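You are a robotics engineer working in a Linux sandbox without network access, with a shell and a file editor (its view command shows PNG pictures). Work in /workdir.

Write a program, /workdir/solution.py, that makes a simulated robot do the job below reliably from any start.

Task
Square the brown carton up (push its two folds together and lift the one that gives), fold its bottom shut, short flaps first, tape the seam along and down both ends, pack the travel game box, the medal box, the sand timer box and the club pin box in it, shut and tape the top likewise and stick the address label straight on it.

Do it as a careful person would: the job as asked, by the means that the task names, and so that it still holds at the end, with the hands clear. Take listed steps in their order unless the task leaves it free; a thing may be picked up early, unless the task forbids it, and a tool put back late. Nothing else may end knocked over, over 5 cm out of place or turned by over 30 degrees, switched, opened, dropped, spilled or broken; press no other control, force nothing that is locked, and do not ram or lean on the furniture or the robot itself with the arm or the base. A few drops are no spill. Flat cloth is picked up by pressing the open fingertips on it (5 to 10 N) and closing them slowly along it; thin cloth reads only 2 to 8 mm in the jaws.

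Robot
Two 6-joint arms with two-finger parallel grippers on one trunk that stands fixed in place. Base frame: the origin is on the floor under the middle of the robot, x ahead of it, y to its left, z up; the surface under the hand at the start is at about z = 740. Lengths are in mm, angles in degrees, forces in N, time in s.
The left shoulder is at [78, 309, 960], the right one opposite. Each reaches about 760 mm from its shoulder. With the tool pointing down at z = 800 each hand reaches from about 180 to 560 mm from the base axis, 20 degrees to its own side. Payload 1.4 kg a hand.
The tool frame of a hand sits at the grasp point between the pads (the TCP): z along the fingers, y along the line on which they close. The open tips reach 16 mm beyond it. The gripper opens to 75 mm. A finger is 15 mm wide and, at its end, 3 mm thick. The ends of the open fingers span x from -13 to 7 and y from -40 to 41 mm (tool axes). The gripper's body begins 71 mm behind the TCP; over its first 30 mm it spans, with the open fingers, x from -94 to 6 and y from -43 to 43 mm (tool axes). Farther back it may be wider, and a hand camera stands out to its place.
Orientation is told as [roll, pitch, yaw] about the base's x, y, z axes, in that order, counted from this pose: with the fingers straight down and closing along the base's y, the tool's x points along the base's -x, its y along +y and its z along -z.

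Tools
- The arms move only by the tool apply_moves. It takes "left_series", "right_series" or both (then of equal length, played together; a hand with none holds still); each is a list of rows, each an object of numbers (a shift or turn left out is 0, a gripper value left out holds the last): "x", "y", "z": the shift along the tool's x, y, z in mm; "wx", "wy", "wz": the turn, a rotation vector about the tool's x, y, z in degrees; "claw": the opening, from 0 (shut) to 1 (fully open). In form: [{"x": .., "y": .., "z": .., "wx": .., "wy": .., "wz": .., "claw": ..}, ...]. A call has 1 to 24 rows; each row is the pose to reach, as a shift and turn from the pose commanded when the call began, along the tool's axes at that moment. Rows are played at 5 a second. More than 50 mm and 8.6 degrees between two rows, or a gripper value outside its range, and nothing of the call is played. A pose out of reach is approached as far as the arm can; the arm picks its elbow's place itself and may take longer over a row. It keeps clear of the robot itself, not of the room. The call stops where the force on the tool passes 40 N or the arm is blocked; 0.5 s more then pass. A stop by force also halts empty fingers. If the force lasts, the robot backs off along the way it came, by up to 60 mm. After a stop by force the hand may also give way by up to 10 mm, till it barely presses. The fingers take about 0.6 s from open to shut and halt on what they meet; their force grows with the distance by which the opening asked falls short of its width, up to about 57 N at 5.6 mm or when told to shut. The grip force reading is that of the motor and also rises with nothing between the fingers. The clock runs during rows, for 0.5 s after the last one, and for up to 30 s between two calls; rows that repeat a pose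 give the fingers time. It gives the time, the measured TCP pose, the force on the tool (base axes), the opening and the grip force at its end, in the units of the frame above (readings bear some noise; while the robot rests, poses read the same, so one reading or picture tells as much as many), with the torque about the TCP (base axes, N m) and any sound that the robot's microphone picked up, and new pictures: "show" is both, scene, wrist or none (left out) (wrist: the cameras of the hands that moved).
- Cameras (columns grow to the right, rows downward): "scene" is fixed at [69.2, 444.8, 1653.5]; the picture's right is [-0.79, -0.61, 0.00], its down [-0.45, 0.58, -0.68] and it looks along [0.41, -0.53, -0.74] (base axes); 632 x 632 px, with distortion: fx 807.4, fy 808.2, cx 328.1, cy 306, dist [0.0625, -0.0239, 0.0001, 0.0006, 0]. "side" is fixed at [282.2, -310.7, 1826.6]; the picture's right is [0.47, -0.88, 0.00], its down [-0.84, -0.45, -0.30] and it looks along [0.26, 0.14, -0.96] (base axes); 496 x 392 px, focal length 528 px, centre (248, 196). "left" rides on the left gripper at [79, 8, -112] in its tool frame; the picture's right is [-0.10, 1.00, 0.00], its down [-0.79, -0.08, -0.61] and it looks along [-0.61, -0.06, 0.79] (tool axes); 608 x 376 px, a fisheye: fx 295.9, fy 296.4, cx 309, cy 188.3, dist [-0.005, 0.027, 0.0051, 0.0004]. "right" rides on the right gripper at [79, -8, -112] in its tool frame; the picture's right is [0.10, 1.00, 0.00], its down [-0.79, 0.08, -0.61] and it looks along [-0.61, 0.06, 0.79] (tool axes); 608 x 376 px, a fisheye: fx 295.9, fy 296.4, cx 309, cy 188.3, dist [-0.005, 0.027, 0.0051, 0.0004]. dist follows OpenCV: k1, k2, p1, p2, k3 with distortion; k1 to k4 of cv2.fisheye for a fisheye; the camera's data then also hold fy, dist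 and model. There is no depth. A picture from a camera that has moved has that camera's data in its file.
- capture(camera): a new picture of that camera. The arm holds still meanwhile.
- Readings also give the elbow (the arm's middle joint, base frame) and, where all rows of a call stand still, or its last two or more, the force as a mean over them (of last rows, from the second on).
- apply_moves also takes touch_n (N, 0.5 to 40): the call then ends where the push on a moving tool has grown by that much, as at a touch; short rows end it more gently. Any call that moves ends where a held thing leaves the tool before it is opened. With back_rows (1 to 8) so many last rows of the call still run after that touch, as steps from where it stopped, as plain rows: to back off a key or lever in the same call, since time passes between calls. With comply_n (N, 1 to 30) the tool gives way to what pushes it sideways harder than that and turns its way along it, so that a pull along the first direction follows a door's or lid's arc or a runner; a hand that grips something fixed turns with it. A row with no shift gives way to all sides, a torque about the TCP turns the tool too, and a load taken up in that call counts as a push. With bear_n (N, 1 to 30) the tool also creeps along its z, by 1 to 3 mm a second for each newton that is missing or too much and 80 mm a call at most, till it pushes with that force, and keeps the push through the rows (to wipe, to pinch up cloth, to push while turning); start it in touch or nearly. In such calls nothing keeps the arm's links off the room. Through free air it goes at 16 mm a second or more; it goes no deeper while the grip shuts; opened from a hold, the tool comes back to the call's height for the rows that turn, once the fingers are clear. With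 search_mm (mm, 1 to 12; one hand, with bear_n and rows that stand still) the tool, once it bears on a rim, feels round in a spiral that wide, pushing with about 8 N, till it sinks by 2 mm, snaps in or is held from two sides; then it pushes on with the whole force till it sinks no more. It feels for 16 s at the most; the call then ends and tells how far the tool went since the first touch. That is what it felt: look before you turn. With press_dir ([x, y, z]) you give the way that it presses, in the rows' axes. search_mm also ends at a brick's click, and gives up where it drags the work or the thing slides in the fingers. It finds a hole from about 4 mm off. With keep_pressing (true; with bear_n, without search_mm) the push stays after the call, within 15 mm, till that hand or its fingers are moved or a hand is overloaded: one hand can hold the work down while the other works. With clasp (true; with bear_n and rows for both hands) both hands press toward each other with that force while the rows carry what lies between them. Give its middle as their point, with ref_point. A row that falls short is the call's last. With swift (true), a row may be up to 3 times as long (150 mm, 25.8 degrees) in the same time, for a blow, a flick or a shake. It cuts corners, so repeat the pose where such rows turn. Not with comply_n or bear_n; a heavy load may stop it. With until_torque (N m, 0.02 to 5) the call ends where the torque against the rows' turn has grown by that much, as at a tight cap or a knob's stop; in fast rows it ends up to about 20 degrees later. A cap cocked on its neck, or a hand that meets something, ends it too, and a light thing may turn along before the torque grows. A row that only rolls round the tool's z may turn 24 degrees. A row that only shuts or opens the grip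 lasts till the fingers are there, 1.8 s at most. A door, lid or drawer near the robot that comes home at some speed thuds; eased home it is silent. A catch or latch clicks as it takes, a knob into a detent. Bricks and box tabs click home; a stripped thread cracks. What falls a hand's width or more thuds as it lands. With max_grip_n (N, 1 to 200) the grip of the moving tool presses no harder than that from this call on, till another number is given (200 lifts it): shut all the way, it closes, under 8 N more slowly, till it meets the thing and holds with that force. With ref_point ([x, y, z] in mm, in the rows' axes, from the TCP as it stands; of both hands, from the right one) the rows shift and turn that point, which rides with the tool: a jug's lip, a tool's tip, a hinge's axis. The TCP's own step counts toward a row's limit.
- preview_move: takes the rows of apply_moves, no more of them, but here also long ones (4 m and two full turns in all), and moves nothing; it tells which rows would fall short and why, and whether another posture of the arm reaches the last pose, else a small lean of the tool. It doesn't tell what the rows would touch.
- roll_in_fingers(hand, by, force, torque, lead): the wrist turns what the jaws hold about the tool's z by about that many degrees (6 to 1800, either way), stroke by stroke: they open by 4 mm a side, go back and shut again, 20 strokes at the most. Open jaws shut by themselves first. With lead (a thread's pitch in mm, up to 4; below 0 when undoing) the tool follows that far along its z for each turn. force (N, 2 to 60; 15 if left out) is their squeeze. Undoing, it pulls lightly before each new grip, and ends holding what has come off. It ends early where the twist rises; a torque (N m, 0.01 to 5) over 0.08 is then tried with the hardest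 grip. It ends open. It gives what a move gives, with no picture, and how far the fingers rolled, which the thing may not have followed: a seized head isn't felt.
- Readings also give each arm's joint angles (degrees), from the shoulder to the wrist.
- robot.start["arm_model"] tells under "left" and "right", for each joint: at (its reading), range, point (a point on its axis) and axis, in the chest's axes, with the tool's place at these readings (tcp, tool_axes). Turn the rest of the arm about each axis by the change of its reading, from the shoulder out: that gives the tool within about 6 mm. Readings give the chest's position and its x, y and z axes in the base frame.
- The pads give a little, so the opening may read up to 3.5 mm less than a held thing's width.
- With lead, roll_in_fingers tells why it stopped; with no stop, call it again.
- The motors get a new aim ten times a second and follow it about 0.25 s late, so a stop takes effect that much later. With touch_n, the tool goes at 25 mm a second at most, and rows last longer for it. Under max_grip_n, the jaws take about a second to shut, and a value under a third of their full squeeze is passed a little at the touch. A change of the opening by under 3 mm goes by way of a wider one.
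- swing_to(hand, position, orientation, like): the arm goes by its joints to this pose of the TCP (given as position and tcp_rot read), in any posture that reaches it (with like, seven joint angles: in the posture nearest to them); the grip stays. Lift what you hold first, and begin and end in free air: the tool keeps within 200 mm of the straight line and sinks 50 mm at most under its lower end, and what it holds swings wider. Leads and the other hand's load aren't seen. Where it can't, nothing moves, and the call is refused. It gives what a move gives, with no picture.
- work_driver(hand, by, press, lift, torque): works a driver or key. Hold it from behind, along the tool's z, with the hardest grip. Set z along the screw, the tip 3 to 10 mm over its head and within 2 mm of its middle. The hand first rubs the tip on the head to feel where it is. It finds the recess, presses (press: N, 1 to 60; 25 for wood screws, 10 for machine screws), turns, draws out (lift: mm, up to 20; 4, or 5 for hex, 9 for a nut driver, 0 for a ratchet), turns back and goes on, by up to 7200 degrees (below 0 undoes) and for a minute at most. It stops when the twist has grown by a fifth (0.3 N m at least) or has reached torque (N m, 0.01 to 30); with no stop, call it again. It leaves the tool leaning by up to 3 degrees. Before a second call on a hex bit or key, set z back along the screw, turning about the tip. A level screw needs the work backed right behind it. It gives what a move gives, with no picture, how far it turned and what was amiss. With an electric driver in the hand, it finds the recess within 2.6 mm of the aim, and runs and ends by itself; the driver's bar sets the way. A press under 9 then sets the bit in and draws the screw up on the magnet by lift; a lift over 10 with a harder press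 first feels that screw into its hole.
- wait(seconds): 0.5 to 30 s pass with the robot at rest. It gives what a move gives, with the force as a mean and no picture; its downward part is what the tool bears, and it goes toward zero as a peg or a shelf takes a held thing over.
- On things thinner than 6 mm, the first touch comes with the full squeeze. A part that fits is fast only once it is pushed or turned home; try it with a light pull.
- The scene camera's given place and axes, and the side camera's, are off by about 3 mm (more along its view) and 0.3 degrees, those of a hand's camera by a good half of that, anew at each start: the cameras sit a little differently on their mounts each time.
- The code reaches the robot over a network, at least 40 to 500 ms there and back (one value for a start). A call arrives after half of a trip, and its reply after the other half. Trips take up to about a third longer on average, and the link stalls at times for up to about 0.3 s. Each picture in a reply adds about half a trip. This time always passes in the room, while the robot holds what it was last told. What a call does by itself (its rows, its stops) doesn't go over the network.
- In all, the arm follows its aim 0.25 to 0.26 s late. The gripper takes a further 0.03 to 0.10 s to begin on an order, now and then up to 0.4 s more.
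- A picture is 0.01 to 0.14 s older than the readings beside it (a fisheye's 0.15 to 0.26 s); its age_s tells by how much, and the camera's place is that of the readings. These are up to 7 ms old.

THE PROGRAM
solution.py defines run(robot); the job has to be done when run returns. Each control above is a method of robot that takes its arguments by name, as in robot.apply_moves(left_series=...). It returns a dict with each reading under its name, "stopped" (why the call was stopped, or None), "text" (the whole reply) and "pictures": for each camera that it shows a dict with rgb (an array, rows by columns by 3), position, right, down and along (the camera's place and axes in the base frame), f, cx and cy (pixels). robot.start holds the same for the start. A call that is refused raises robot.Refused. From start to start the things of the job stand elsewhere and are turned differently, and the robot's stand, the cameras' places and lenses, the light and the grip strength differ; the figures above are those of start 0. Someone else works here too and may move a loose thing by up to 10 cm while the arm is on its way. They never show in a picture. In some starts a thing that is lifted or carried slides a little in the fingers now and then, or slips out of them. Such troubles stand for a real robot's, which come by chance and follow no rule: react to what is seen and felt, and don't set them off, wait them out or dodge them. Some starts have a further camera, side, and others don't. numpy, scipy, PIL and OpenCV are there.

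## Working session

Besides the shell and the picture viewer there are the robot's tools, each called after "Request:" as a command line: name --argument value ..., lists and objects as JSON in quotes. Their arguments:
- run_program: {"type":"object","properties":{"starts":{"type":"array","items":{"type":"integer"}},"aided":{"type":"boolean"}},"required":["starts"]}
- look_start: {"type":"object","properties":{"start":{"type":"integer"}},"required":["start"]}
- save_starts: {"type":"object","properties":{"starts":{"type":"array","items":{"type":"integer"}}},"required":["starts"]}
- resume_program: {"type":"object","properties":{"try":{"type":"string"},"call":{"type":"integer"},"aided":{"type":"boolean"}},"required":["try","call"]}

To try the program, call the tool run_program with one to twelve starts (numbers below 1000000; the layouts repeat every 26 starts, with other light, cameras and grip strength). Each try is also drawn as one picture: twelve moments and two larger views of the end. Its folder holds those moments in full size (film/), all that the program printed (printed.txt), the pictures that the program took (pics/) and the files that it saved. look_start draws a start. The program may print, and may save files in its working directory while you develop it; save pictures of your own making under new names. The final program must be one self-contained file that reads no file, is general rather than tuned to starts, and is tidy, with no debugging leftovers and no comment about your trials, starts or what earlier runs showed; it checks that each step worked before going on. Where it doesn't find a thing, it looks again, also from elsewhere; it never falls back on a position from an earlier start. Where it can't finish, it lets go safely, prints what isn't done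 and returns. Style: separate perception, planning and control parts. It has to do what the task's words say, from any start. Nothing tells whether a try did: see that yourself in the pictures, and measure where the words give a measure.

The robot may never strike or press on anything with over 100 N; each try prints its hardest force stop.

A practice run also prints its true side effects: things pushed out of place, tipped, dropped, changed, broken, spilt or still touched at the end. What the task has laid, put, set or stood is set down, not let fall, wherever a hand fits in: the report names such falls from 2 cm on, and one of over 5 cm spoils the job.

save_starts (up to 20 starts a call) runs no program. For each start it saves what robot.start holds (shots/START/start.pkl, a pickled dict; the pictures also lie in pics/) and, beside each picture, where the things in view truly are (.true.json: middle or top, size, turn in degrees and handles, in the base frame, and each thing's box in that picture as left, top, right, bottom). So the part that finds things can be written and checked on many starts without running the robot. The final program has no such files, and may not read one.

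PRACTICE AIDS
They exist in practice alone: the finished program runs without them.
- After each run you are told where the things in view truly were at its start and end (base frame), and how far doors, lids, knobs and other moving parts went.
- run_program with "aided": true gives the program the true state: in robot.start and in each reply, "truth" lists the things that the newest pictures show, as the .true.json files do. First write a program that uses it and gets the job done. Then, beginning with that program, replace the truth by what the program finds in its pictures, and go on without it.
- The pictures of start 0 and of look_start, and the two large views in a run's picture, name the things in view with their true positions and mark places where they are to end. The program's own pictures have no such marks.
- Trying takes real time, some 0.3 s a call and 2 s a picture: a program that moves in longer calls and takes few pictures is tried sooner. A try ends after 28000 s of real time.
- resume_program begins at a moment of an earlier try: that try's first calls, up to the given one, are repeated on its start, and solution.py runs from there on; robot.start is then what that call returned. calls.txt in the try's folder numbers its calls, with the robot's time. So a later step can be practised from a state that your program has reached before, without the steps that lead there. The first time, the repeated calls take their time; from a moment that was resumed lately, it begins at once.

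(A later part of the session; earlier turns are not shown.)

```bash
cd /workdir; cat p/e_strokes.py
```

```text
# =============================================================================
# PLANNING: choosing how to hold the hand
# =============================================================================
DIRECTIONS_DOWN = vec(*[(tilt, azimuth) for tilt in range(0, 91, 10)
                        for azimuth in np.linspace(0, 360, max(1, round(36 * sin(tilt))), endpoint=False)]).T
ORIENTATIONS = (axes(mix(-Z, level(DIRECTIONS_DOWN[1]), DIRECTIONS_DOWN[0]), y=level(DIRECTIONS_DOWN[1] + 90))[:, None]
                @ np.array([rotation(roll * Z) for roll in range(0, 360, 15)])).reshape(-1, 3, 3)
ROOM_WANTED, ROOM_NEEDED, MARGIN_WANTED, MARGIN_NEEDED = 14.0, 5.0, 16.0, 4.0
PARKED = vec(-15, -30, 115, 70, 90, 0)                          # joint angles that keep an arm out of the other's way
EYE, SIGHT = vec(79, 0, -112), unit(vec(-0.49, 0, 0.87))        # a hand's camera, and its clearest line of sight


def turned(axis, degrees):
    """Rotations about an axis."""
    return Rotation.from_rotvec(np.multiply.outer(degrees, axis), degrees=True).as_matrix()


def slant(R, direction):
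    """The angle between the fingers and a direction."""
    return np.degrees(np.arccos(np.clip(R[..., 2] @ direction, -1, 1)))


def reach(p, R, point=TIP, force=0 * Z):
    """The aim that brings a point of the tool to p."""
    return Aim(pose(p - (R * point[..., None, :]).sum(-1), R), np.asarray(force, float), point)


def touch(p, R, way, force=0.0):
    """The aim at which the fingertips touch a surface at p, and press it this way."""
    return reach(p, R, TIP + np.clip(6 * way @ R, -1, 1) * vec(5.5, 3, 0), force * way)


def working_shape(hand, opening):
    """The hand's shape for a stroke: toward their tips, the fingers may come ever nearer to things."""
    fingers = np.vstack(finger_points(opening))
    fingers[:, 3] = -np.maximum(0, ROOM_WANTED - 0.2 * (TIP[2] - fingers[:, 2]))
    return np.vstack([fingers, palm_balls(hand, opening)])


Choice = namedtuple("Choice", "index cost arm")


def choose(hand, stages, cost, opening=0.0, other_arm=(), needed=ROOM_NEEDED):
    """The cheapest of many ways to do a stroke, allowing for joint limits and for room.

    Each stage is an aim, which holds one pose for each way, and the boxes that are about then. The result also has
    the arm's balls at each stage, and other_arm is the same of the other arm.
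    """
    q = joint_angles(hand, np.stack([aim.T for aim, _ in stages], 1))
    margin = joint_margin(q).min(1)
    cost = np.where(margin > MARGIN_NEEDED, cost + 1.5 * np.maximum(0, MARGIN_WANTED - margin), np.inf)
    order, shape = np.argsort(cost)[:np.isfinite(cost).sum()], working_shape(hand, opening)
    best, least = None, np.inf
    for first in range(0, len(order), 60):
        ways = order[first:first + 60]
        room = np.full(len(ways), ROOM_WANTED)
        for k, (_, boxes) in enumerate(stages):
            open_ = (room > needed) & (cost[ways] + 3 * (ROOM_WANTED - room) < least)
            ways, room = ways[open_], room[open_]
            if len(ways):
                room = np.minimum(room, room_of(hand, q[ways, k], shape, boxes, other_arm[k % len(other_arm)] if len(other_arm) else ()))
        for way, total in zip(ways, np.where(room > needed, cost[ways] + 3 * (ROOM_WANTED - room), np.inf)):
            best, least = (way, total) if total < least else (best, least)
    if best is None:
        raise Trouble(f"the {hand} hand has no room or no reach")
    #D LAST.append((hand, int(least), int(margin[best]), int(min(room_of(hand, q[best, k][None], shape, b, other_arm[k % len(other_arm)] if len(other_arm) else ())[0] for k, (_, b) in enumerate(stages)))))
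    return Choice(best, least, whole_arm(hand, q[best], hand_balls(hand, opening)))


def cheapest(options, plan):
    """The option whose plan costs least, and that plan."""
    plans, trouble = [], Trouble("there is no way to do it")
    for option in options:
        try:
            plans.append((option, plan(option)))
        except Trouble as failure:
            trouble = failure
    if not plans:
        raise trouble
    return min(plans, key=lambda pair: pair[1].cost)


#D LAST = []
def viewpoint(hand, target, way, span, near, boxes, other_arm):
    """An aim from which a hand's camera sees the target from about this far and this way, near some joint angles."""
    R = ORIENTATIONS[ORIENTATIONS @ SIGHT @ way > cos(50)]
    R, spans = np.concatenate([R] * 3), np.repeat(span * vec(0.85, 1, 1.2), len(R))
    aim = Aim(pose(target - spans[:, None] * (R @ SIGHT) - R @ EYE, R))
    cost = (60 * (1 - R @ SIGHT @ way) + np.abs(spans / span - 1) * 30
            + np.nan_to_num(norm((joint_angles(hand, aim.T) - near) * JOINT_WEIGHT)) / 25)
    wide = [box._replace(half=box.half + 30) for box in boxes if box is not TRUNK] + [TRUNK]
    return Aim(aim.T[choose(hand, [(aim, wide)], cost, FULL_OPENING, [other_arm], needed=12).index])


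# =============================================================================
# PLANNING: strokes on the carton
# =============================================================================
TABLE_FRICTION = 0.27


def between(start, goal, share):
    """The carton part of the way from one place on the table to another."""
    x, y, _ = (1 - share) * start.centre + share * goal.centre
    return start.at(x, y, start.yaw + share * wrap(goal.yaw - start.yaw))


class Slide:
    """Two fingertips press on the flat carton and draw it over the table."""

    FORCE = 3.5

    def __init__(self, carton, goal, boxes):
        line = level(90 - wrap(goal.yaw - carton.yaw) / 2 - carton.yaw)
        self.spots = {hand: 85 * SIDE[hand] * line + 3 * Z for hand in HANDS}
        places = [between(carton, goal, share) for share in (0, 0.5, 1)]
        self.R, arm = {}, ()
        for hand in HANDS:
            R = ORIENTATIONS[np.abs(slant(ORIENTATIONS, -Z) - 40) < 21]
            stages = [(self.aim(hand, place, R=R).off(up * Z), boxes) for place in places for up in (0, 40)]
            choice = choose(hand, stages, np.abs(slant(R, -Z) - 35) / 3 + 25 * SIDE[hand] * R[:, 1, 2], other_arm=arm)
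            self.R[hand], arm = R[choice.index], choice.arm

    def aim(self, hand, carton, before=None, R=None):
        aim = touch(apply(carton.T, self.spots[hand]), self.R[hand] if R is None else R, -Z, self.FORCE)
        if before is None:
            return aim
        way = unit(apply(carton.T, self.spots[hand]) - apply(before.T, self.spots[hand]))
        return aim.pressing(aim.force + TABLE_FRICTION * (self.FORCE + 0.5) * way)


class Squaring:
    """The left fingers stop the fold that lies on the table; the right ones push the other fold and lift it."""

    CHEEK, BACKED, OVER = 9.0, 100, 140
    FORCES = vec(2, 8, 20, 30, 40, 50, 60, 72, 86), vec(12, 16, 15, 13, 11, 9, 7.5, 6, 5)

    def __init__(self, carton, boxes):
        lean, flip = grid(range(-20, 51, 5), (-1, 1))
        self.style, self.cost, arm = {}, 0.0, ()
        for hand in ("right", "left"):
            skews = (2, 45, 90, self.BACKED) + ((self.OVER,) if hand == "right" else ())
            stages = [(self.aim(hand, carton, skew, style=(lean, flip)), boxes + carton.skewed(skew).boxes()) for skew in skews]
            stages.append((stages[0][0].off(40 * Z - 16 * SIDE[hand] * carton.T[:3, 0]), boxes))
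            choice = choose(hand, stages, np.abs(lean - 5) / 3, other_arm=arm)
            self.style[hand], arm = (lean[choice.index], flip[choice.index]), choice.arm
            self.cost += choice.cost

    @staticmethod
    def folds(carton, skew):
        """The inner corners of the left fold and of the right one."""
        corner = vec(LENGTH / 2 + WIDTH / 2 * cos(skew), 0, WIDTH / 2 * sin(skew))
        return apply(carton.skewed(skew).T, [-corner, corner])

    def aim(self, hand, carton, skew, share=1.0, style=None):
        """The aim at this skew, with a share of the force that it takes."""
        lean, flip = style or self.style[hand]
        along, (low, high) = carton.T[:3, 0], self.folds(carton, skew)
        way = unit(low - high)
        force = share * np.interp(skew, *self.FORCES) * way
        tilt = np.interp(skew, (40, 80), (33, 48)) if hand == "left" else np.interp(skew, (15, 90), (12, -25))
        R = turned(along, lean) @ axes(mix(-Z, SIDE[hand] * along, tilt), y=np.multiply.outer(flip, along))
        if hand == "left":
            foot = touch(low - 6 * along - BOARD * Z, R, -Z)
            return foot.pressing(-force * [1, 1, 0] * (skew <= 90) - 3 * Z)
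        cheek = vec(-1.5, 0, self.CHEEK) - 5 * np.multiply.outer(flip, Y)
        if skew > 90:
            return reach(high + along + 3 * Z, R, cheek, share * (-0.7 * along - np.interp(skew, (100, 115), (4.5, 3)) * Z))
        return reach(high - BOARD * way + 2.5 * Z * (skew <= 10), R, cheek, force - share * Z * (skew > 25))


def rolling(carton, goal, roll):
    """The carton on its way to a goal: lifted, moved while it rolls with its near side going up, and set down."""
    places, lift = [], 24.0 if roll else 3.0
    for share in np.linspace(0, 1, 13):
        T = between(carton, goal, share).T @ pose(R=rotation(-roll * share * X))
        lowest = min(box.T[2, 3] - np.abs(box.T[2, :3]) @ box.half for box in carton.changed(T=T).boxes())
        places.append(carton.changed(T=shifted(T, (TABLE + lift - lowest) * Z)))
    return [carton, *places, carton.changed(T=shifted(places[-1].T, -lift * Z))]


class Clasping:
    """The hands clasp the carton by its short walls: two left fingertips steer it, the shut right ones are a pivot.

    Both hands lean only across the line on which they close, so that their pads touch.
    """

    FORCE, OPENING = 7.0, {"left": 72.0, "right": 0.0}

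    def __init__(self, carton, goal, roll, boxes):
        path = rolling(carton, goal, roll)
        places = [path[0], *path[1:-1:4], path[-1]]
        self.R, self.cost, arm = {}, 0.0, ()
        for hand in HANDS:
            spin, tilt = grid(range(0, 360, 15), range(-60, 51, 10))
            line, steering = mix(Y, Z, spin), np.abs(wrap(spin - 90, 180))
            R = axes(mix(SIDE[hand] * X, np.cross(SIDE[hand] * X, line), tilt), y=line)
            cost = np.abs(tilt) / 6 + np.where(steering < 50, steering / 4, np.inf) if hand == "left" else np.abs(np.abs(tilt) - 30) / 3
            stages = [(self.aim(hand, place, R=R), boxes + place.boxes()) for place in places]
            stages += [(self.aim(hand, place, back=30, R=R), boxes) for place in (path[0], path[-1])]
            choice = choose(hand, stages, cost, self.OPENING[hand], arm)
            self.R[hand], arm = R[choice.index], choice.arm
            self.cost += choice.cost

    def aim(self, hand, carton, share=0.0, back=0.0, lifted=False, R=None):
        frame = carton.T[:3, :3] if hand == "left" else rotation(carton.yaw * Z)
        way = SIDE[hand] * carton.T[:3, 0]
        aim = touch(carton.centre - (HALF_LENGTH + back) * way, frame @ (self.R[hand] if R is None else R), way)
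        return aim.pressing(share * self.FORCE * way + 0.5 * Z * lifted)


class Folding:
    """One hand folds a flap while the other backs the carton from the opposite side.

    One of them, the fork, uses both open fingertips so that the carton cannot swing round. It folds last.
    """

    RADIUS = 61.0

    def __init__(self, carton, walls, boxes):
        self.wall = dict(zip(HANDS, walls))
        self.fork, self.torque, self.last = ("left", 290.0, 100) if walls == SHORT else ("right", 430.0, 90)
        self.opening = {self.fork: FULL_OPENING, OTHER[self.fork]: 0.0}
        self.backing_height = {self.fork: 25.0 if carton.angles[self.wall[self.fork], UPPER] < 12 else -12.0, OTHER[self.fork]: -12.0}
        self.style, arm = {}, ()
        for hand in (self.fork, OTHER[self.fork]):
            def stages(style, *moments):
                return [(self.aim(hand, carton, angle, radius, back=back, style=style),
                         boxes + carton.folded([self.wall[hand]], angle).boxes()) for angle, radius, back in moments]

            inward = carton.flap_point(self.wall[hand], 0, 0)[2]
            tilt, flip = grid(range(30, 71, 5), (-1, 1))
            R = axes(mix(-Z, inward, tilt), y=np.multiply.outer(flip, np.cross(Z, inward)))
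            R = R if hand == self.fork else ORIENTATIONS[slant(ORIENTATIONS, inward) < 95]
            cost = np.abs(slant(R, inward) - 42) / 3 + np.abs(slant(R, -Z) - 48) / 3
            ending = stages((R, 0 * R[:, 0]), (self.last, None, 0), (75, None, 0))
            last = R[choose(hand, ending, cost, self.opening[hand], arm[:1]).index]
            turns = rotation_vector(last.T @ R)
            cost = np.abs(slant(R, inward) - 40) / 2 + norm(turns) / 4
            moments = (0, None, 0), (0, None, 25), (30, None, 0), (55, None, 0), (0, self.backing_height[hand], 0)
            choice = choose(hand, stages((last, turns), *moments), cost, self.opening[hand], arm)
            self.style[hand], arm = (last, turns[choice.index]), [choice.arm[4]] * 4 + [choice.arm[3]]

    def aim(self, hand, carton, angle, radius=None, force=0.0, back=0.0, style=None):
        last, turn = style or self.style[hand]
        R = last @ Rotation.from_rotvec(turn * np.interp(angle, (25, 80), (1, 0)), degrees=True).as_matrix()
        p, _, way = carton.flap_point(self.wall[hand], angle, radius or self.RADIUS)
        return touch(p - back * way, R, way, force)

    def aims(self, pusher, carton, angle, share=0.0, back=0.0):
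        force, backer = share * self.torque / self.RADIUS, OTHER[pusher]
        return {pusher: self.aim(pusher, carton, angle, force=force, back=back),
                backer: self.aim(backer, carton, 0, self.backing_height[backer], 0.9 * force * max(0, cos(angle)), back)}


class Creasing:
    """The fingers straddle a short wall, take its flap down and pinch it toward the wall, so that it stays folded."""

    WIDE, NARROW, DEPTH, ABOVE = 64.0, 14.0, 36.0, 64.0

    def __init__(self, carton, wall, boxes):
        self.wall = wall
        options = grid(range(-40, 41, 5), (-1, 1), range(-40, 41, 10))
        about = boxes + [box for name, box in zip(carton.panels(), carton.boxes()) if name not in (wall, (wall, UPPER))]
        stages = [(self.aim(carton, height, self.WIDE, 8, style=options), about) for height in (-self.DEPTH, self.ABOVE)]
        cost = np.abs(options[0]) / 4 + np.abs(options[2]) / 4
        self.hand, choice = cheapest(HANDS, lambda hand: choose(hand, stages, cost, self.WIDE))
        self.style = [option[choice.index] for option in options]

    def aim(self, carton, height, opening, gap=0.0, force=0.0, style=None):
        """The aim with the tips at this height over the hinge and the outer finger this gap from the wall."""
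        lean, flip, aside = style or self.style
        hinge, _, inward = carton.flap_point(self.wall, 0, 0)
        R = turned(inward, lean) @ axes(-Z, y=np.multiply.outer(flip, inward))
        p = hinge + height * Z + (opening / 2 - gap) * inward + np.multiply.outer(aside, carton.T[:3, 1])
        return reach(p, R, force=-force * Z)


class Holding:
    """The left hand keeps the lid down and the carton in its place for taping."""

    def __init__(self, carton, boxes):
        tilt, flip = grid(range(30, 66, 5), (-1, 1))
        R = axes(mix(-Z, carton.T[:3, 0], tilt), y=np.multiply.outer(flip, carton.T[:3, 1]))
        stages = [(self.across(carton, up, R=R), boxes + carton.folded(WALLS, 90).boxes()) for up in (0, 70)]
        self.R = R[choose("left", stages, np.abs(tilt - 47) / 2, FULL_OPENING).index]

    def across(self, carton, up=0.0, force=0.0, R=None):
        """A fingertip on each long flap, near the end at which the tape arrives last."""
        return touch(lid_point(carton, -75, 0, up), self.R if R is None else R, -Z, force)

    def plan_aside(self, carton, boxes, gun_arm):
        R = ORIENTATIONS[(slant(ORIENTATIONS, -Z) > 35) & (slant(ORIENTATIONS, -Z) < 81)]
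        index, *spots = grid(range(len(R)), (-20, 10, 40), (56,))
        R = R[index.astype(int)]
        stages = [(self.aside(carton, up, style=(R, *spots)), boxes + carton.folded(WALLS, 90).boxes()) for up in (0, 25)]
        cost = slant(R, -Z) / 10 + np.abs(spots[0]) / 10
        i = choose("left", stages, cost, other_arm=[gun_arm], needed=3).index
        self.style = R[i], *[spot[i] for spot in spots]

    def aside(self, carton, up=0.0, force=0.0, style=None):
        """The shut fingertips on the far flap, beside the tape's way."""
        R, along, across = style or self.style
        return touch(lid_point(carton, along, across, up), R, -Z, force)


def lid_point(carton, along, across, up=0.0):
    offset = np.multiply.outer(along, carton.T[:3, 0]) + np.multiply.outer(across, carton.T[:3, 1])
    return vec(*carton.centre[:2], carton.lid + up) + offset


def roller_aim(carton, grasp, along, up, lean, force=(0.0, 0.0)):
    """The aim that puts the roller of the held gun over the seam. Along and force are counted toward the left.

    With no lean the gun hangs straight down; with a lean its handle trails.
    """
    way = -carton.T[:3, 0]
    x, y = -mix(Z, way, lean), mix(-way, Z, lean)
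    R = np.column_stack([x, y, np.cross(x, y)]) @ grasp[:3, :3]
    return reach(lid_point(carton, -along, 0, up), R, apply(inv(grasp), Gun.ROLLER), force[0] * way + force[1] * Z)
```

```bash
cd /workdir; cat p/m_control.py p/x_job.py p/z_dev.py
```

```text
# =============================================================================
# CONTROL
# =============================================================================
STIFFNESS = np.radians(vec(80, 80, 80, 10, 10, 10) * 1000)      # N mm for each degree that a joint gives
FRICTION_LAG = vec(0.11, 0.36, 0.26, 0.28, 0.2, 0.18)           # degrees by which a joint stays behind
NOTHING = np.zeros((0, 4))

Load = namedtuple("Load", "balls weight centre", defaults=[NOTHING, 0.0, np.zeros(3)])     # in the tool frame


class Stopped(Trouble):
    """The robot ended a move early."""


class Arms:
    """Moves the soft arms. Aims are true poses; commands allow for joint errors, friction, load and wanted force."""

    def __init__(self, robot, calibration):
        self.robot, self.calibration = robot, calibration
        self.reading, self.cameras = robot.start, list(robot.start["pictures"])
        self.sounds = ""
        self.load = {hand: Load() for hand in HANDS}
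        self.command, self.aim, self.lead, self.bias = {}, {}, {}, {}
        for hand in HANDS:
            self.restart(hand)

    def restart(self, hand):
        """Take the measured pose as the commanded one, as the robot does after a stop."""
        roll_pitch_yaw = Rotation.from_euler("xyz", self.reading[hand + "_tcp_rot"], degrees=True)
        self.command[hand] = pose(self.reading[hand + "_position"], roll_pitch_yaw.as_matrix() @ FINGERS_DOWN)
        self.aim[hand] = Aim(self.tool(hand))
        self.lead[hand], self.bias[hand] = np.zeros(6), np.zeros(3)

    def let_up(self):
        """Stop pressing: aim both hands at where they are."""
        for hand in HANDS:
            self.aim[hand], self.bias[hand] = Aim(self.tool(hand)), np.zeros(3)
        self.play({hand: [self.aim[hand]] * 2 for hand in HANDS})

    def readings(self, hand):
        return np.delete(self.reading[hand + "_joint angles"], 2)

    def joints(self, hand):
        return self.readings(hand) + self.calibration.joints(hand, self.readings(hand))

    def tool(self, hand):
        return Posture(hand, self.joints(hand)).tool

    def opening(self, hand):
        return max(0.0, self.reading[hand + "_width"])

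    def shape(self, hand, opening=None):
        return np.vstack([hand_balls(hand, self.opening(hand) if opening is None else opening), self.load[hand].balls])

    def balls(self, hand):
        return whole_arm(hand, self.joints(hand), self.shape(hand))

    def point(self, hand):
        """Where the working point of a hand is."""
        return apply(self.tool(hand), self.aim[hand].point)

    def miss(self, hand):
        """From the working point to where it should be."""
        return apply(self.aim[hand].T, self.aim[hand].point) - self.point(hand)

    def push(self, hand):
        """The force that a hand puts on the world at its working point, from how far its joints have given."""
        posture, load = Posture(hand, self.joints(hand)), self.load[hand]
        torque = (joint_angles(hand, self.command[hand]) - self.lead[hand] - self.readings(hand)) * STIFFNESS
        torque = np.nan_to_num(torque) - posture.levers(load.centre)[:, 2] * load.weight
        trust = 1 / (FRICTION_LAG * STIFFNESS)
        return np.linalg.lstsq(posture.levers(self.aim[hand].point) * trust[:, None], torque * trust, rcond=None)[0]

    def commands(self, hand, aims):
        """The poses to command for a series of aims."""
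        load = self.load[hand]
        q = joint_angles(hand, np.array([shifted(aim.T, self.bias[hand]) for aim in aims]))
        if np.any(joint_margin(q) < -4):
            raise Trouble(f"a pose is out of the {hand} arm's reach")
        before = joint_angles(hand, self.aim[hand].T)
        result = []
        for aim, angles in zip(aims, q):
            posture = Posture(hand, angles)
            torque = posture.levers(aim.point) @ aim.force + posture.levers(load.centre)[:, 2] * load.weight
            moved = np.nan_to_num(joint_angles(hand, aim.T) - before)
            self.lead[hand] = np.clip(self.lead[hand] + 0.7 * moved, -FRICTION_LAG, FRICTION_LAG)
            before = before + moved
            result.append(angles - self.calibration.joints(hand, angles) + torque / STIFFNESS + self.lead[hand])
        return list(Posture(hand, np.clip(result, JOINT_LOW + 1, JOINT_HIGH - 1)).tool)

    def play(self, paths, openings=None, **options):
        """Play one series of aims for each hand, together, one aim a row."""
        count = max(len(path) for path in paths.values())
        wanted = {hand: [self.command[hand]] + self.commands(hand, path + path[-1:] * (count - len(path)))
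                  for hand, path in paths.items()}
        rows = {hand: [] for hand in paths}
        for i in range(count):
            parts = max(math.ceil(max(distance(*w[i:i + 2]) / 49, angle_between(*w[i:i + 2]) / 8.4, 1)) for w in wanted.values())
            for hand, w in wanted.items():
                rows[hand] += [blend(w[i], w[i + 1], (k + 1) / parts) for k in range(parts)]
        for first in range(0, len(next(iter(rows.values()))), 24):
            self.send({hand: series[first:first + 24] for hand, series in rows.items()}, openings or {}, options)
        self.aim.update({hand: path[-1] for hand, path in paths.items()})

    def send(self, poses, openings, options):
        arguments = {}
        for hand, series in poses.items():
            steps = inv(self.command[hand]) @ np.array(series)
            claw = {"claw": float(np.clip(openings[hand] / FULL_OPENING, 0, 1))} if hand in openings else {}
            arguments[hand + "_series"] = [dict(zip(("x", "y", "z", "wx", "wy", "wz"), row), **claw)
                                           for row in np.hstack([steps[:, :3, 3], rotation_vector(steps)]).tolist()]
        try:
            self.take(self.robot.apply_moves(**arguments, **options))
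        except self.robot.Refused as refusal:
            raise Trouble(f"a move was refused: {refusal}") from refusal
        self.command.update({hand: series[-1] for hand, series in poses.items()})
        if self.reading["stopped"] or "out of reach" in self.reading["text"]:
            for hand in HANDS if self.reading["stopped"] else poses:
                self.restart(hand)
            raise Stopped(self.reading["stopped"] or "a row was out of reach")

    def take(self, reply):
        self.reading = reply
        self.sounds += " ".join(line for line in reply["text"].splitlines() if "heard" in line)

    def move(self, goals, step=40.0, spin=7.5, rest=0, openings=None, **options):
        """Move hands in straight lines through their aims, by at most step mm and spin degrees a row."""
        goals = {hand: aims if isinstance(aims, list) else [aims] for hand, aims in goals.items()}
        paths = {hand: [self.aim[hand]] for hand in goals}
        for k in range(max(len(aims) for aims in goals.values())):
            legs = {hand: (paths[hand][-1], aims[min(k, len(aims) - 1)]) for hand, aims in goals.items()}
            count = max(math.ceil(max(distance(a.T, b.T) / step, angle_between(a.T, b.T) / spin,
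                                      norm(a.force - b.force) * 3 / step, 1)) for a, b in legs.values())
            for hand, (a, b) in legs.items():
                paths[hand] += [a.toward(b, (i + 1) / count) for i in range(count)]
        try:
            self.play({hand: path[1:] + path[-1:] * rest for hand, path in paths.items()}, openings, **options)
        except Stopped as stop:
            if "held thing" not in str(stop) or any(self.load[hand].weight for hand in goals):
                raise
            self.play({hand: path[-1:] * 2 for hand, path in paths.items()}, openings, **options)

    def servo(self, goals, step=8.0, gain=0.7, firm=True, **options):
        """Move, then add part of each hand's miss to its later commands; unless firm, not along its force."""
        self.move(goals, step, **options)
        misses = {hand: self.miss(hand) for hand in goals}
        for hand, miss in misses.items():
            along = 0 * X if firm else unit(self.aim[hand].force)
            self.bias[hand] = np.clip(self.bias[hand] + gain * (miss - along * (miss @ along)), -25, 25)
        return misses

    def settle(self, goals, step=20.0, within=1.5, **options):
        """Move in free air until the hands are truly at their aims."""
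        for _ in range(4):
            if max(norm(miss) for miss in self.servo(goals, step, **options).values()) < within:
                return
            goals = {hand: self.aim[hand] for hand in goals}

    def travel(self, hand, aim, boxes, opening=None):
        """Take a hand to an aim by any free way. The fingers go to the opening at the start."""
        goal = joint_angles(hand, aim.T)
        if joint_margin(goal) < 0:
            raise Trouble(f"a place is out of the {hand} arm's reach")
        shape = self.shape(hand) if opening is None else np.vstack([self.shape(hand), hand_balls(hand, opening)])
        corners = route(hand, self.joints(hand), goal, shape, boxes, self.balls(OTHER[hand]))
        path = []
        for a, b in zip(corners, corners[1:]):
            T = Posture(hand, np.linspace(a, b, 21)).tool
            count = math.ceil(20 * max((distance(T[:-1], T[1:]) / 44).max(), (angle_between(T[:-1], T[1:]) / 7.6).max(), 0.05))
            path += [Aim(T, point=aim.point) for T in Posture(hand, np.linspace(a, b, count + 1)[1:]).tool]
        self.bias[hand] = np.zeros(3)
        self.play({hand: path + path[-1:]}, None if opening is None else {hand: opening})

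    def feel(self, hands, height):
        """Learn from hands whose working points rest on a surface at this height."""
        for hand in hands:
            self.calibration.touched(hand, self.readings(hand), self.aim[hand].point, height)

    def grip(self, hand, opening, force=200):
        self.play({hand: [self.aim[hand]] * 3}, {hand: opening}, max_grip_n=force)

    def wait(self, seconds):
        for part in np.diff(np.append(np.arange(0, seconds, 30), seconds)):
            self.take(self.robot.wait(seconds=float(part)))

    def look(self, *cameras, bare=False):
        """New views from those of the cameras that are there; unless bare, what the hands hold is masked."""
        joints = {hand: self.readings(hand) for hand in HANDS}
        shapes = {hand: (self.opening(hand), NOTHING if bare else self.load[hand].balls) for hand in HANDS}
        return [View(camera, self.robot.capture(camera=camera)["pictures"][camera], joints, shapes, self.calibration)
                for camera in cameras if camera in self.cameras]


# =============================================================================
# THE JOB: looking, picking and placing
# =============================================================================
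# Joint angles from which the hands' cameras see the table from many sides. The first of each is its rest.
SURVEY = {
    "left": np.array([[8, -31, 126, 65, 80, -25], [-24, -39, 147, 69, 35, 62], [34, 51, 57, 43, 50, 74],
                      [42, -2, 134, 10, 113, -39], [45, -36, 145, 41, 103, 64]], float),
    "right": np.array([[7, -28, 125, 59, 88, 19], [-4, -22, 131, 42, 55, -25], [-1, -26, 130, 54, 57, 47],
                       [-1, 33, 79, 55, 108, -1], [80, -16, 141, 54, 142, -83]], float)}
UNSEEN = [TRUNK, Box(pose([0, 0, TABLE]), vec(2000, 2000, 100)), Box(pose([1150, 0, TABLE]), vec(500, 2000, 300))]
ANY_SKEW, ANY_FLAP = range(10, 131, 8), range(-20, 101, 5)
Held = namedtuple("Held", "name grasp width")


def flaps(walls, values=ANY_FLAP):
    return {(wall, UPPER): values for wall in walls}


class Workplace:
    """Keeps track of the things on the table and in the hands."""

    def __init__(self, robot):
        self.calibration = Calibration()
        self.arms = Arms(robot, self.calibration)
        self.table = None
        self.things, self.packed, self.held = {}, {}, {}
        self.doubts = {}                                        # for a thing: other states that it may be in
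        self.focus = CARTON                                     # the thing that was last looked for

    @property
    def carton(self):
        return self.things[CARTON]

    def screens(self, *without):
        """The boxes of what stands on the table."""
        without += tuple(held.name for held in self.held.values())
        return [box for name, thing in self.things.items() if name not in without for box in thing.obstacles()]

    def boxes(self, *without):
        return [TRUNK, TABLE_TOP] + self.table.walls + self.screens(*without)

    def survey(self):
        """Look at the table from many sides, learn the arms' and cameras' errors, and find everything."""
        def visit(hand, q):
            self.arms.travel(hand, Aim(Posture(hand, q).tool), UNSEEN, opening=0)

        for hand in HANDS:
            visit(hand, SURVEY[hand][0])
        views = self.arms.look("scene", "side", *HANDS)
        for hand in HANDS:
            for q in SURVEY[hand][1:]:
                visit(hand, q)
                views += self.arms.look(hand)
            visit(hand, SURVEY[hand][0])
        things = {CARTON: calibrate(views)}
        if things[CARTON] is None:
            raise Trouble("the carton is not to be seen")
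        things.update({name: find(name, views) for name in (GUN, LABEL)})
        screens = [box for thing in things.values() if thing for box in thing.obstacles()]
        things.update({name: find(name, views, screens) for name in Item.SIZES})
        #D for name, thing in things.items(): log(name, thing and (thing.centre, round(thing.yaw, 1)))
        for name, thing in things.items():
            if thing is None:
                raise Trouble(f"the {name} is not to be seen")
        self.things = dict(zip(things, learn_from(list(things.values()), [thing.spread() for thing in things.values()], views)))
        self.table = find_table(views, self.screens())
        #D log("edge", self.table.edge, "walls", [int(w.T[0, 3] - 155) for w in self.table.walls], self.calibration.of("left")[:12], self.calibration.of("right")[:12])

    def watch(self, target, hands=HANDS, aside=30.0, span=330.0):
        """Take hands to where their cameras see a place."""
        for hand in hands:
            way = mix(level(heading(target - ARM_BASE[hand]) - SIDE[hand] * aside), -Z, 50)
            aim = viewpoint(hand, target, way, span, self.arms.joints(hand), self.boxes(), self.arms.balls(OTHER[hand]))
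            self.arms.travel(hand, aim, self.boxes(), FULL_OPENING)

    def withdraw(self, hand):
        """Take a hand back to its own side."""
        self.arms.travel(hand, Aim(Posture(hand, PARKED).tool), self.boxes())

    def observe(self, name, loose=None, cameras=("scene", *HANDS)):
        """Find a thing anew, and tell how far it is from where it was expected."""
        self.focus = name
        known, views, screens = self.things[name], self.arms.look(*cameras), self.screens(name)
        found = locate([known, *self.doubts.get(name, [])], views, screens, loose)
        #D log("   truth", truth_of(name))
        if found is None:
            raise Trouble(f"the {name} is not where it was")
        if not any(self.arms.aim[hand].force.any() for hand in HANDS):
            found, = learn_from([found], [found.spread(loose or ())], views, screens)
            #D log(f"   learnt {found.centre} {found.yaw:.1f} {support(found, views, screens)[0]:.2f}", [round(found.angles[k]) for k in loose or ()])
        self.things[name], self.doubts[name] = found, []
        return distance(found.T, known.T) + 2 * abs(wrap(found.yaw - known.yaw))

    def search(self, name, loose=None):
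        """Look for a thing from several sides, both where it was and all over the table."""
        for aside, span in ((30, 360), (-5, 420), (60, 420)):
            for hand in HANDS:
                with contextlib.suppress(Trouble):
                    self.watch(self.things[name].centre, [hand], aside, span)
            with contextlib.suppress(Trouble):
                return self.observe(name, loose, ("scene", "side", *HANDS))
            found = name != CARTON and find(name, self.arms.look("scene", "side", *HANDS), self.screens(name), fallen=True)
            if found:
                self.things[name] = found
                return self.observe(name)
        raise Trouble(f"the {name} is not to be seen")

    def back_off(self):
        """Stop pressing, and draw each hand back the way that leaves it the most room."""
        arms = self.arms
        arms.let_up()
        for hand in HANDS:
            T = arms.tool(hand)
            ways = unit(np.array([mix(-T[:3, 2], Z, share) for share in vec(0, 30, 60, 90)]))
            goals = shifted(T, 35 * ways)
            q = joint_angles(hand, goals)
            goals, q = goals[joint_margin(q) > 1], q[joint_margin(q) > 1]
            if len(q):
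                room = room_of(hand, q, arms.shape(hand), self.boxes(), arms.balls(OTHER[hand]))
                with contextlib.suppress(Stopped):
                    arms.move({hand: Aim(goals[room.argmax()])}, step=12)

    def place_hands(self, aims, openings):
        """Take hands to their aims, each when the other is out of its way."""
        def blocked(hand):
            arm = whole_arm(hand, joint_angles(hand, aims[hand].T), self.arms.shape(hand, openings[hand]))
            return room_to_balls(arm, self.arms.balls(OTHER[hand])) < (15 if len(aims) > 1 else 50)

        order = sorted(aims, key=blocked)
        if blocked(order[0]) and not self.arms.aim[OTHER[order[0]]].force.any():
            self.withdraw(OTHER[order[0]])
        for hand in order:
            self.arms.travel(hand, aims[hand], self.boxes(), openings[hand])

    def approach(self, name, aims, openings, loose=None, cameras=None):
        """Take hands to their aims near a thing, and make sure that it is still there."""
        self.place_hands(aims, openings)
        if self.observe(name, loose, ("scene", *(cameras or aims))) > 25:
            raise Trouble(f"the {name} has moved")

    def pick(self, name, hand, grasp, width):
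        arms = self.arms
        self.approach(name, {hand: Aim(shifted(self.things[name].T @ grasp, 50 * Z))}, {hand: min(FULL_OPENING, width + 26)})
        aim = Aim(self.things[name].T @ grasp)
        arms.settle({hand: aim.off(36 * Z)})
        arms.move({hand: aim}, step=12, rest=1)
        #D log("   pick miss", arms.miss(hand))
        if arms.miss(hand)[2] < -7:
            raise Trouble(f"the fingers do not get round the {name}")
        arms.grip(hand, 0, 200 if name == GUN else 30)
        #D log("   width", arms.opening(hand), width)
        if not -6 < arms.opening(hand) - width < 4:
            arms.grip(hand, width + 26)
            raise Trouble(f"the {name} is not between the fingers")
        self.hold(hand, Held(name, grasp, width))
        arms.move({hand: aim.off(50 * Z)}, step=15)

    def hold(self, hand, held):
        thing, into_tool = self.things[held.name], inv(held.grasp)
        self.held[hand] = held
        self.arms.load[hand] = Load(placed(into_tool, body(thing)), thing.WEIGHT, apply(into_tool, thing.MASS_CENTRE))

    def check_held(self, hand):
        if self.arms.opening(hand) < self.held[hand].width - 8:
            self.focus, self.arms.load[hand] = self.held.pop(hand).name, Load()
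            raise Trouble(f"the {self.focus} has slipped out")

    def check_grasp(self, hand):
        """See how the held thing sits in the fingers now."""
        self.check_held(hand)
        arms, held = self.arms, self.held[hand]
        thing = self.things[held.name].changed(T=arms.tool(hand) @ inv(held.grasp))
        thing = locate_held(thing, arms.tool(hand), arms.look(hand, bare=True))
        #D log("   truth", truth_of(held.name), "seen", thing and (thing.centre, inv(held.grasp) @ inv(thing.T) @ arms.tool(hand) @ vec(0, 0, 0, 1), rotation_vector(inv(held.grasp) @ inv(thing.T) @ arms.tool(hand))))
        self.hold(hand, held._replace(grasp=inv(thing.T) @ arms.tool(hand)))

    def put(self, hand, path, spare=20.0, into=None):
        """Take the held thing down a path of poses, let it go, and go back the same way. The path may lead into a thing."""
        arms, name = self.arms, self.held[hand].name
        above = {hand: Aim(path[0] @ self.held[hand].grasp)}
        if into:
            path = inv(self.things[into].T) @ path
            self.approach(into, above, {hand: None}, cameras=HANDS)
            path = self.things[into].T @ path
        else:
            self.place_hands(above, {hand: None})
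        self.check_grasp(hand)
        aims = [Aim(T @ self.held[hand].grasp) for T in path]
        arms.settle({hand: aims[0]})
        for aim in aims[1:-1]:
            arms.servo({hand: aim}, step=15)
        arms.move({hand: aims[-1].pressing(-(2.5 + arms.load[hand].weight) * Z)}, step=10, rest=1)
        self.check_held(hand)
        #D log("   put miss", arms.miss(hand))
        self.things[name] = self.things[name].changed(T=path[-1])
        arms.load[hand] = Load()
        arms.move({hand: aims[-1]})
        arms.grip(hand, self.held.pop(hand).width + spare)
        arms.move({hand: aims[-2::-1]}, step=15)

    def shift(self, name, transfer):
        self.pick(name, transfer.hand, transfer.grasp, transfer.width)
        self.put(transfer.hand, transfer.path)
        self.observe(name, cameras=("scene", transfer.hand))

    def put_back(self, hand):
        """Put the held thing down where it was taken."""
        T = self.things[self.held[hand].name].T
        self.put(hand, np.array([shifted(T, 45 * Z), T]))

    def clear(self, zones):
        """Take the items out of some zones."""
        for name in Item.SIZES:
            item = self.things.get(name)
            if item and room_to_boxes(placed(item.T, body(item)), zones) < 0:
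                self.shift(name, parking(item, self.table, self.boxes(name), zones))




# ---- DEV ----
import sys, builtins, pickle, glob, os, time, traceback
np.set_printoptions(precision=1, suppress=True, linewidth=200)
_LOG = open("log.txt", "a")
def log(*a): builtins.print(f"[{Spy.n}]", *a, file=_LOG, flush=True)
class Spy:
    wall = {}; began = time.time(); n = 0; truth = {}; fresh = []; now = 0
    def __init__(self, robot): self.robot, self.start, self.Refused = robot, robot.start, robot.Refused
    def __getattr__(self, name):
        def call(**k):
            t0 = time.time(); r = getattr(self.robot, name)(**k); w = Spy.wall.setdefault(name, [0, 0]); w[0] += 1; w[1] = round(w[1] + time.time() - t0, 1); Spy.n += 1; Spy.now = r.get("time", Spy.now)
            for t in r.get("truth") or []: Spy.truth[t["name"]] = t; Spy.fresh.append(t["name"])
            extra = [l for l in r["text"].split("\n") if l and not l.startswith(("stops so", "time", "left_", "right_", "chest", "left joints", "right joints", "taken"))]
            if extra and name != "capture": log("TEXT", extra)
            return r
        return call
_look = Arms.look
def truth_of(name):
    T = Spy.truth; f = lambda t: f"{t['centre']} {t.get('yaw')}"
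    if name == "carton":
        walls = [T[k]["centre"] for k in ("brown carton", "brown carton back wall") if k in T]
        now = {"".join(w[0] if w != "back" else "k" for w in k.split()[2:]): round(t["now"]) for k, t in T.items() if "now" in t and "carton" in k}
        return f"{np.mean(walls, 0) if len(walls) == 2 else walls} {T.get('brown carton', {}).get('yaw')} " + " ".join(f"{k}{v}" for k, v in sorted(now.items()))
    return [f(t) for k, t in T.items() if k == name]
def _spy_look(self, *cameras, **k):
    Spy.truth = {}
    n = Spy.n; views = _look(self, *cameras, **k)
    with open("views.pkl", "ab") as f:
        for i, v in enumerate(views):
            pickle.dump(dict(n=n + i + 1, first=n + 1, camera=v.camera, joints=v.joints, shapes=v.shapes, errors=(self.calibration.errors.copy(), self.calibration.firmness.astype(np.float32)), truth=dict(Spy.truth)), f)
    return views
Arms.look = _spy_look
_travel = Arms.travel
def _spy_travel(self, hand, *a, **k):
    _travel(self, hand, *a, **k)
    if VERBOSE > 1 or norm(self.miss(hand)) > 7: log("travel", hand, "miss", self.miss(hand), f"{angle_between(self.aim[hand].T, self.tool(hand)):.1f}")
Arms.travel = _spy_travel
def _pack(o):
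    if isinstance(o, (Thing, Calibration)): return ("@obj", type(o).__name__, _pack(o.__dict__))
    if isinstance(o, tuple) and hasattr(o, "_fields"): return ("@nt", type(o).__name__, _pack(list(o)))
    if isinstance(o, dict): return {k: _pack(v) for k, v in o.items() if k != "pictures"}
    if isinstance(o, (list, tuple)): return type(o)(_pack(v) for v in o)
    return o
def _unpack(o):
    if isinstance(o, tuple) and o and isinstance(o[0], str) and o[0] == "@obj":
        t = object.__new__(globals()[o[1]]); t.__dict__.update(_unpack(o[2])); return t
    if isinstance(o, tuple) and o and isinstance(o[0], str) and o[0] == "@nt": return globals()[o[1]](*_unpack(o[2]))
    if isinstance(o, dict): return {k: _unpack(v) for k, v in o.items()}
    if isinstance(o, (list, tuple)): return type(o)(_unpack(v) for v in o)
    return o
def run(robot):
    spy = Spy(robot); job = Job(spy); first = 0; saved = {}
    if robot.start["time"] > 1:
        key = (round(robot.start["time"], 1), *np.round(robot.start["left_joint angles"]))
        best = None
        for f in sorted(glob.glob("/workdir/runs/*/steps.pkl"))[::-1]:
            try: saved = pickle.load(open(f, "rb"))
            except Exception: continue
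            for n, v in saved.items():
                r = v[2].get("reading", {}) if len(v) == 3 else {}
                if "time" in r:
                    d = abs(r["time"] - robot.start["time"]) * 0.02 + sum(np.abs(np.subtract(r[h + "_joint angles"], robot.start[h + "_joint angles"])).max() for h in HANDS)
                    if best is None or d < best[0]: best = d, f, n, saved
            if best and best[0] < 0.01: break
        d, f, n, saved = best; log("resumed", f, n, round(d, 2))
        saved = {k: v for k, v in saved.items() if k <= n}
        first, state, arms = _unpack(saved[n]); Spy.n = n; Spy.now = robot.start["time"]
        job.__dict__.update(state); job.arms.__dict__.update(arms); job.arms.calibration = job.calibration
    for i, (name, step) in list(enumerate(job.steps()))[first:first + STEPS if STEPS else STOP]:
        t0 = time.process_time(); log("==", i, name, f"t={Spy.now:.0f}")
        try: job.attempt(step) if hasattr(job, "attempt") else step()
        except Exception:
            log("FAILED", " > ".join(f"{f.name}:{f.lineno}" for f in traceback.extract_tb(sys.exc_info()[2])[1:]), repr(sys.exc_info()[1])); builtins.print("FAILED", name); return
        saved[Spy.n] = _pack((i + 1, {k: v for k, v in job.__dict__.items() if k != "arms"}, {k: v for k, v in job.arms.__dict__.items() if k not in ("robot", "calibration")}))
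        pickle.dump(saved, open("steps.pkl", "wb")); log(f"   done, cpu {time.process_time() - t0:.0f} wall {time.time() - Spy.began:.0f}", Spy.wall)
    builtins.print("all done", Spy.n, Spy.now)
```

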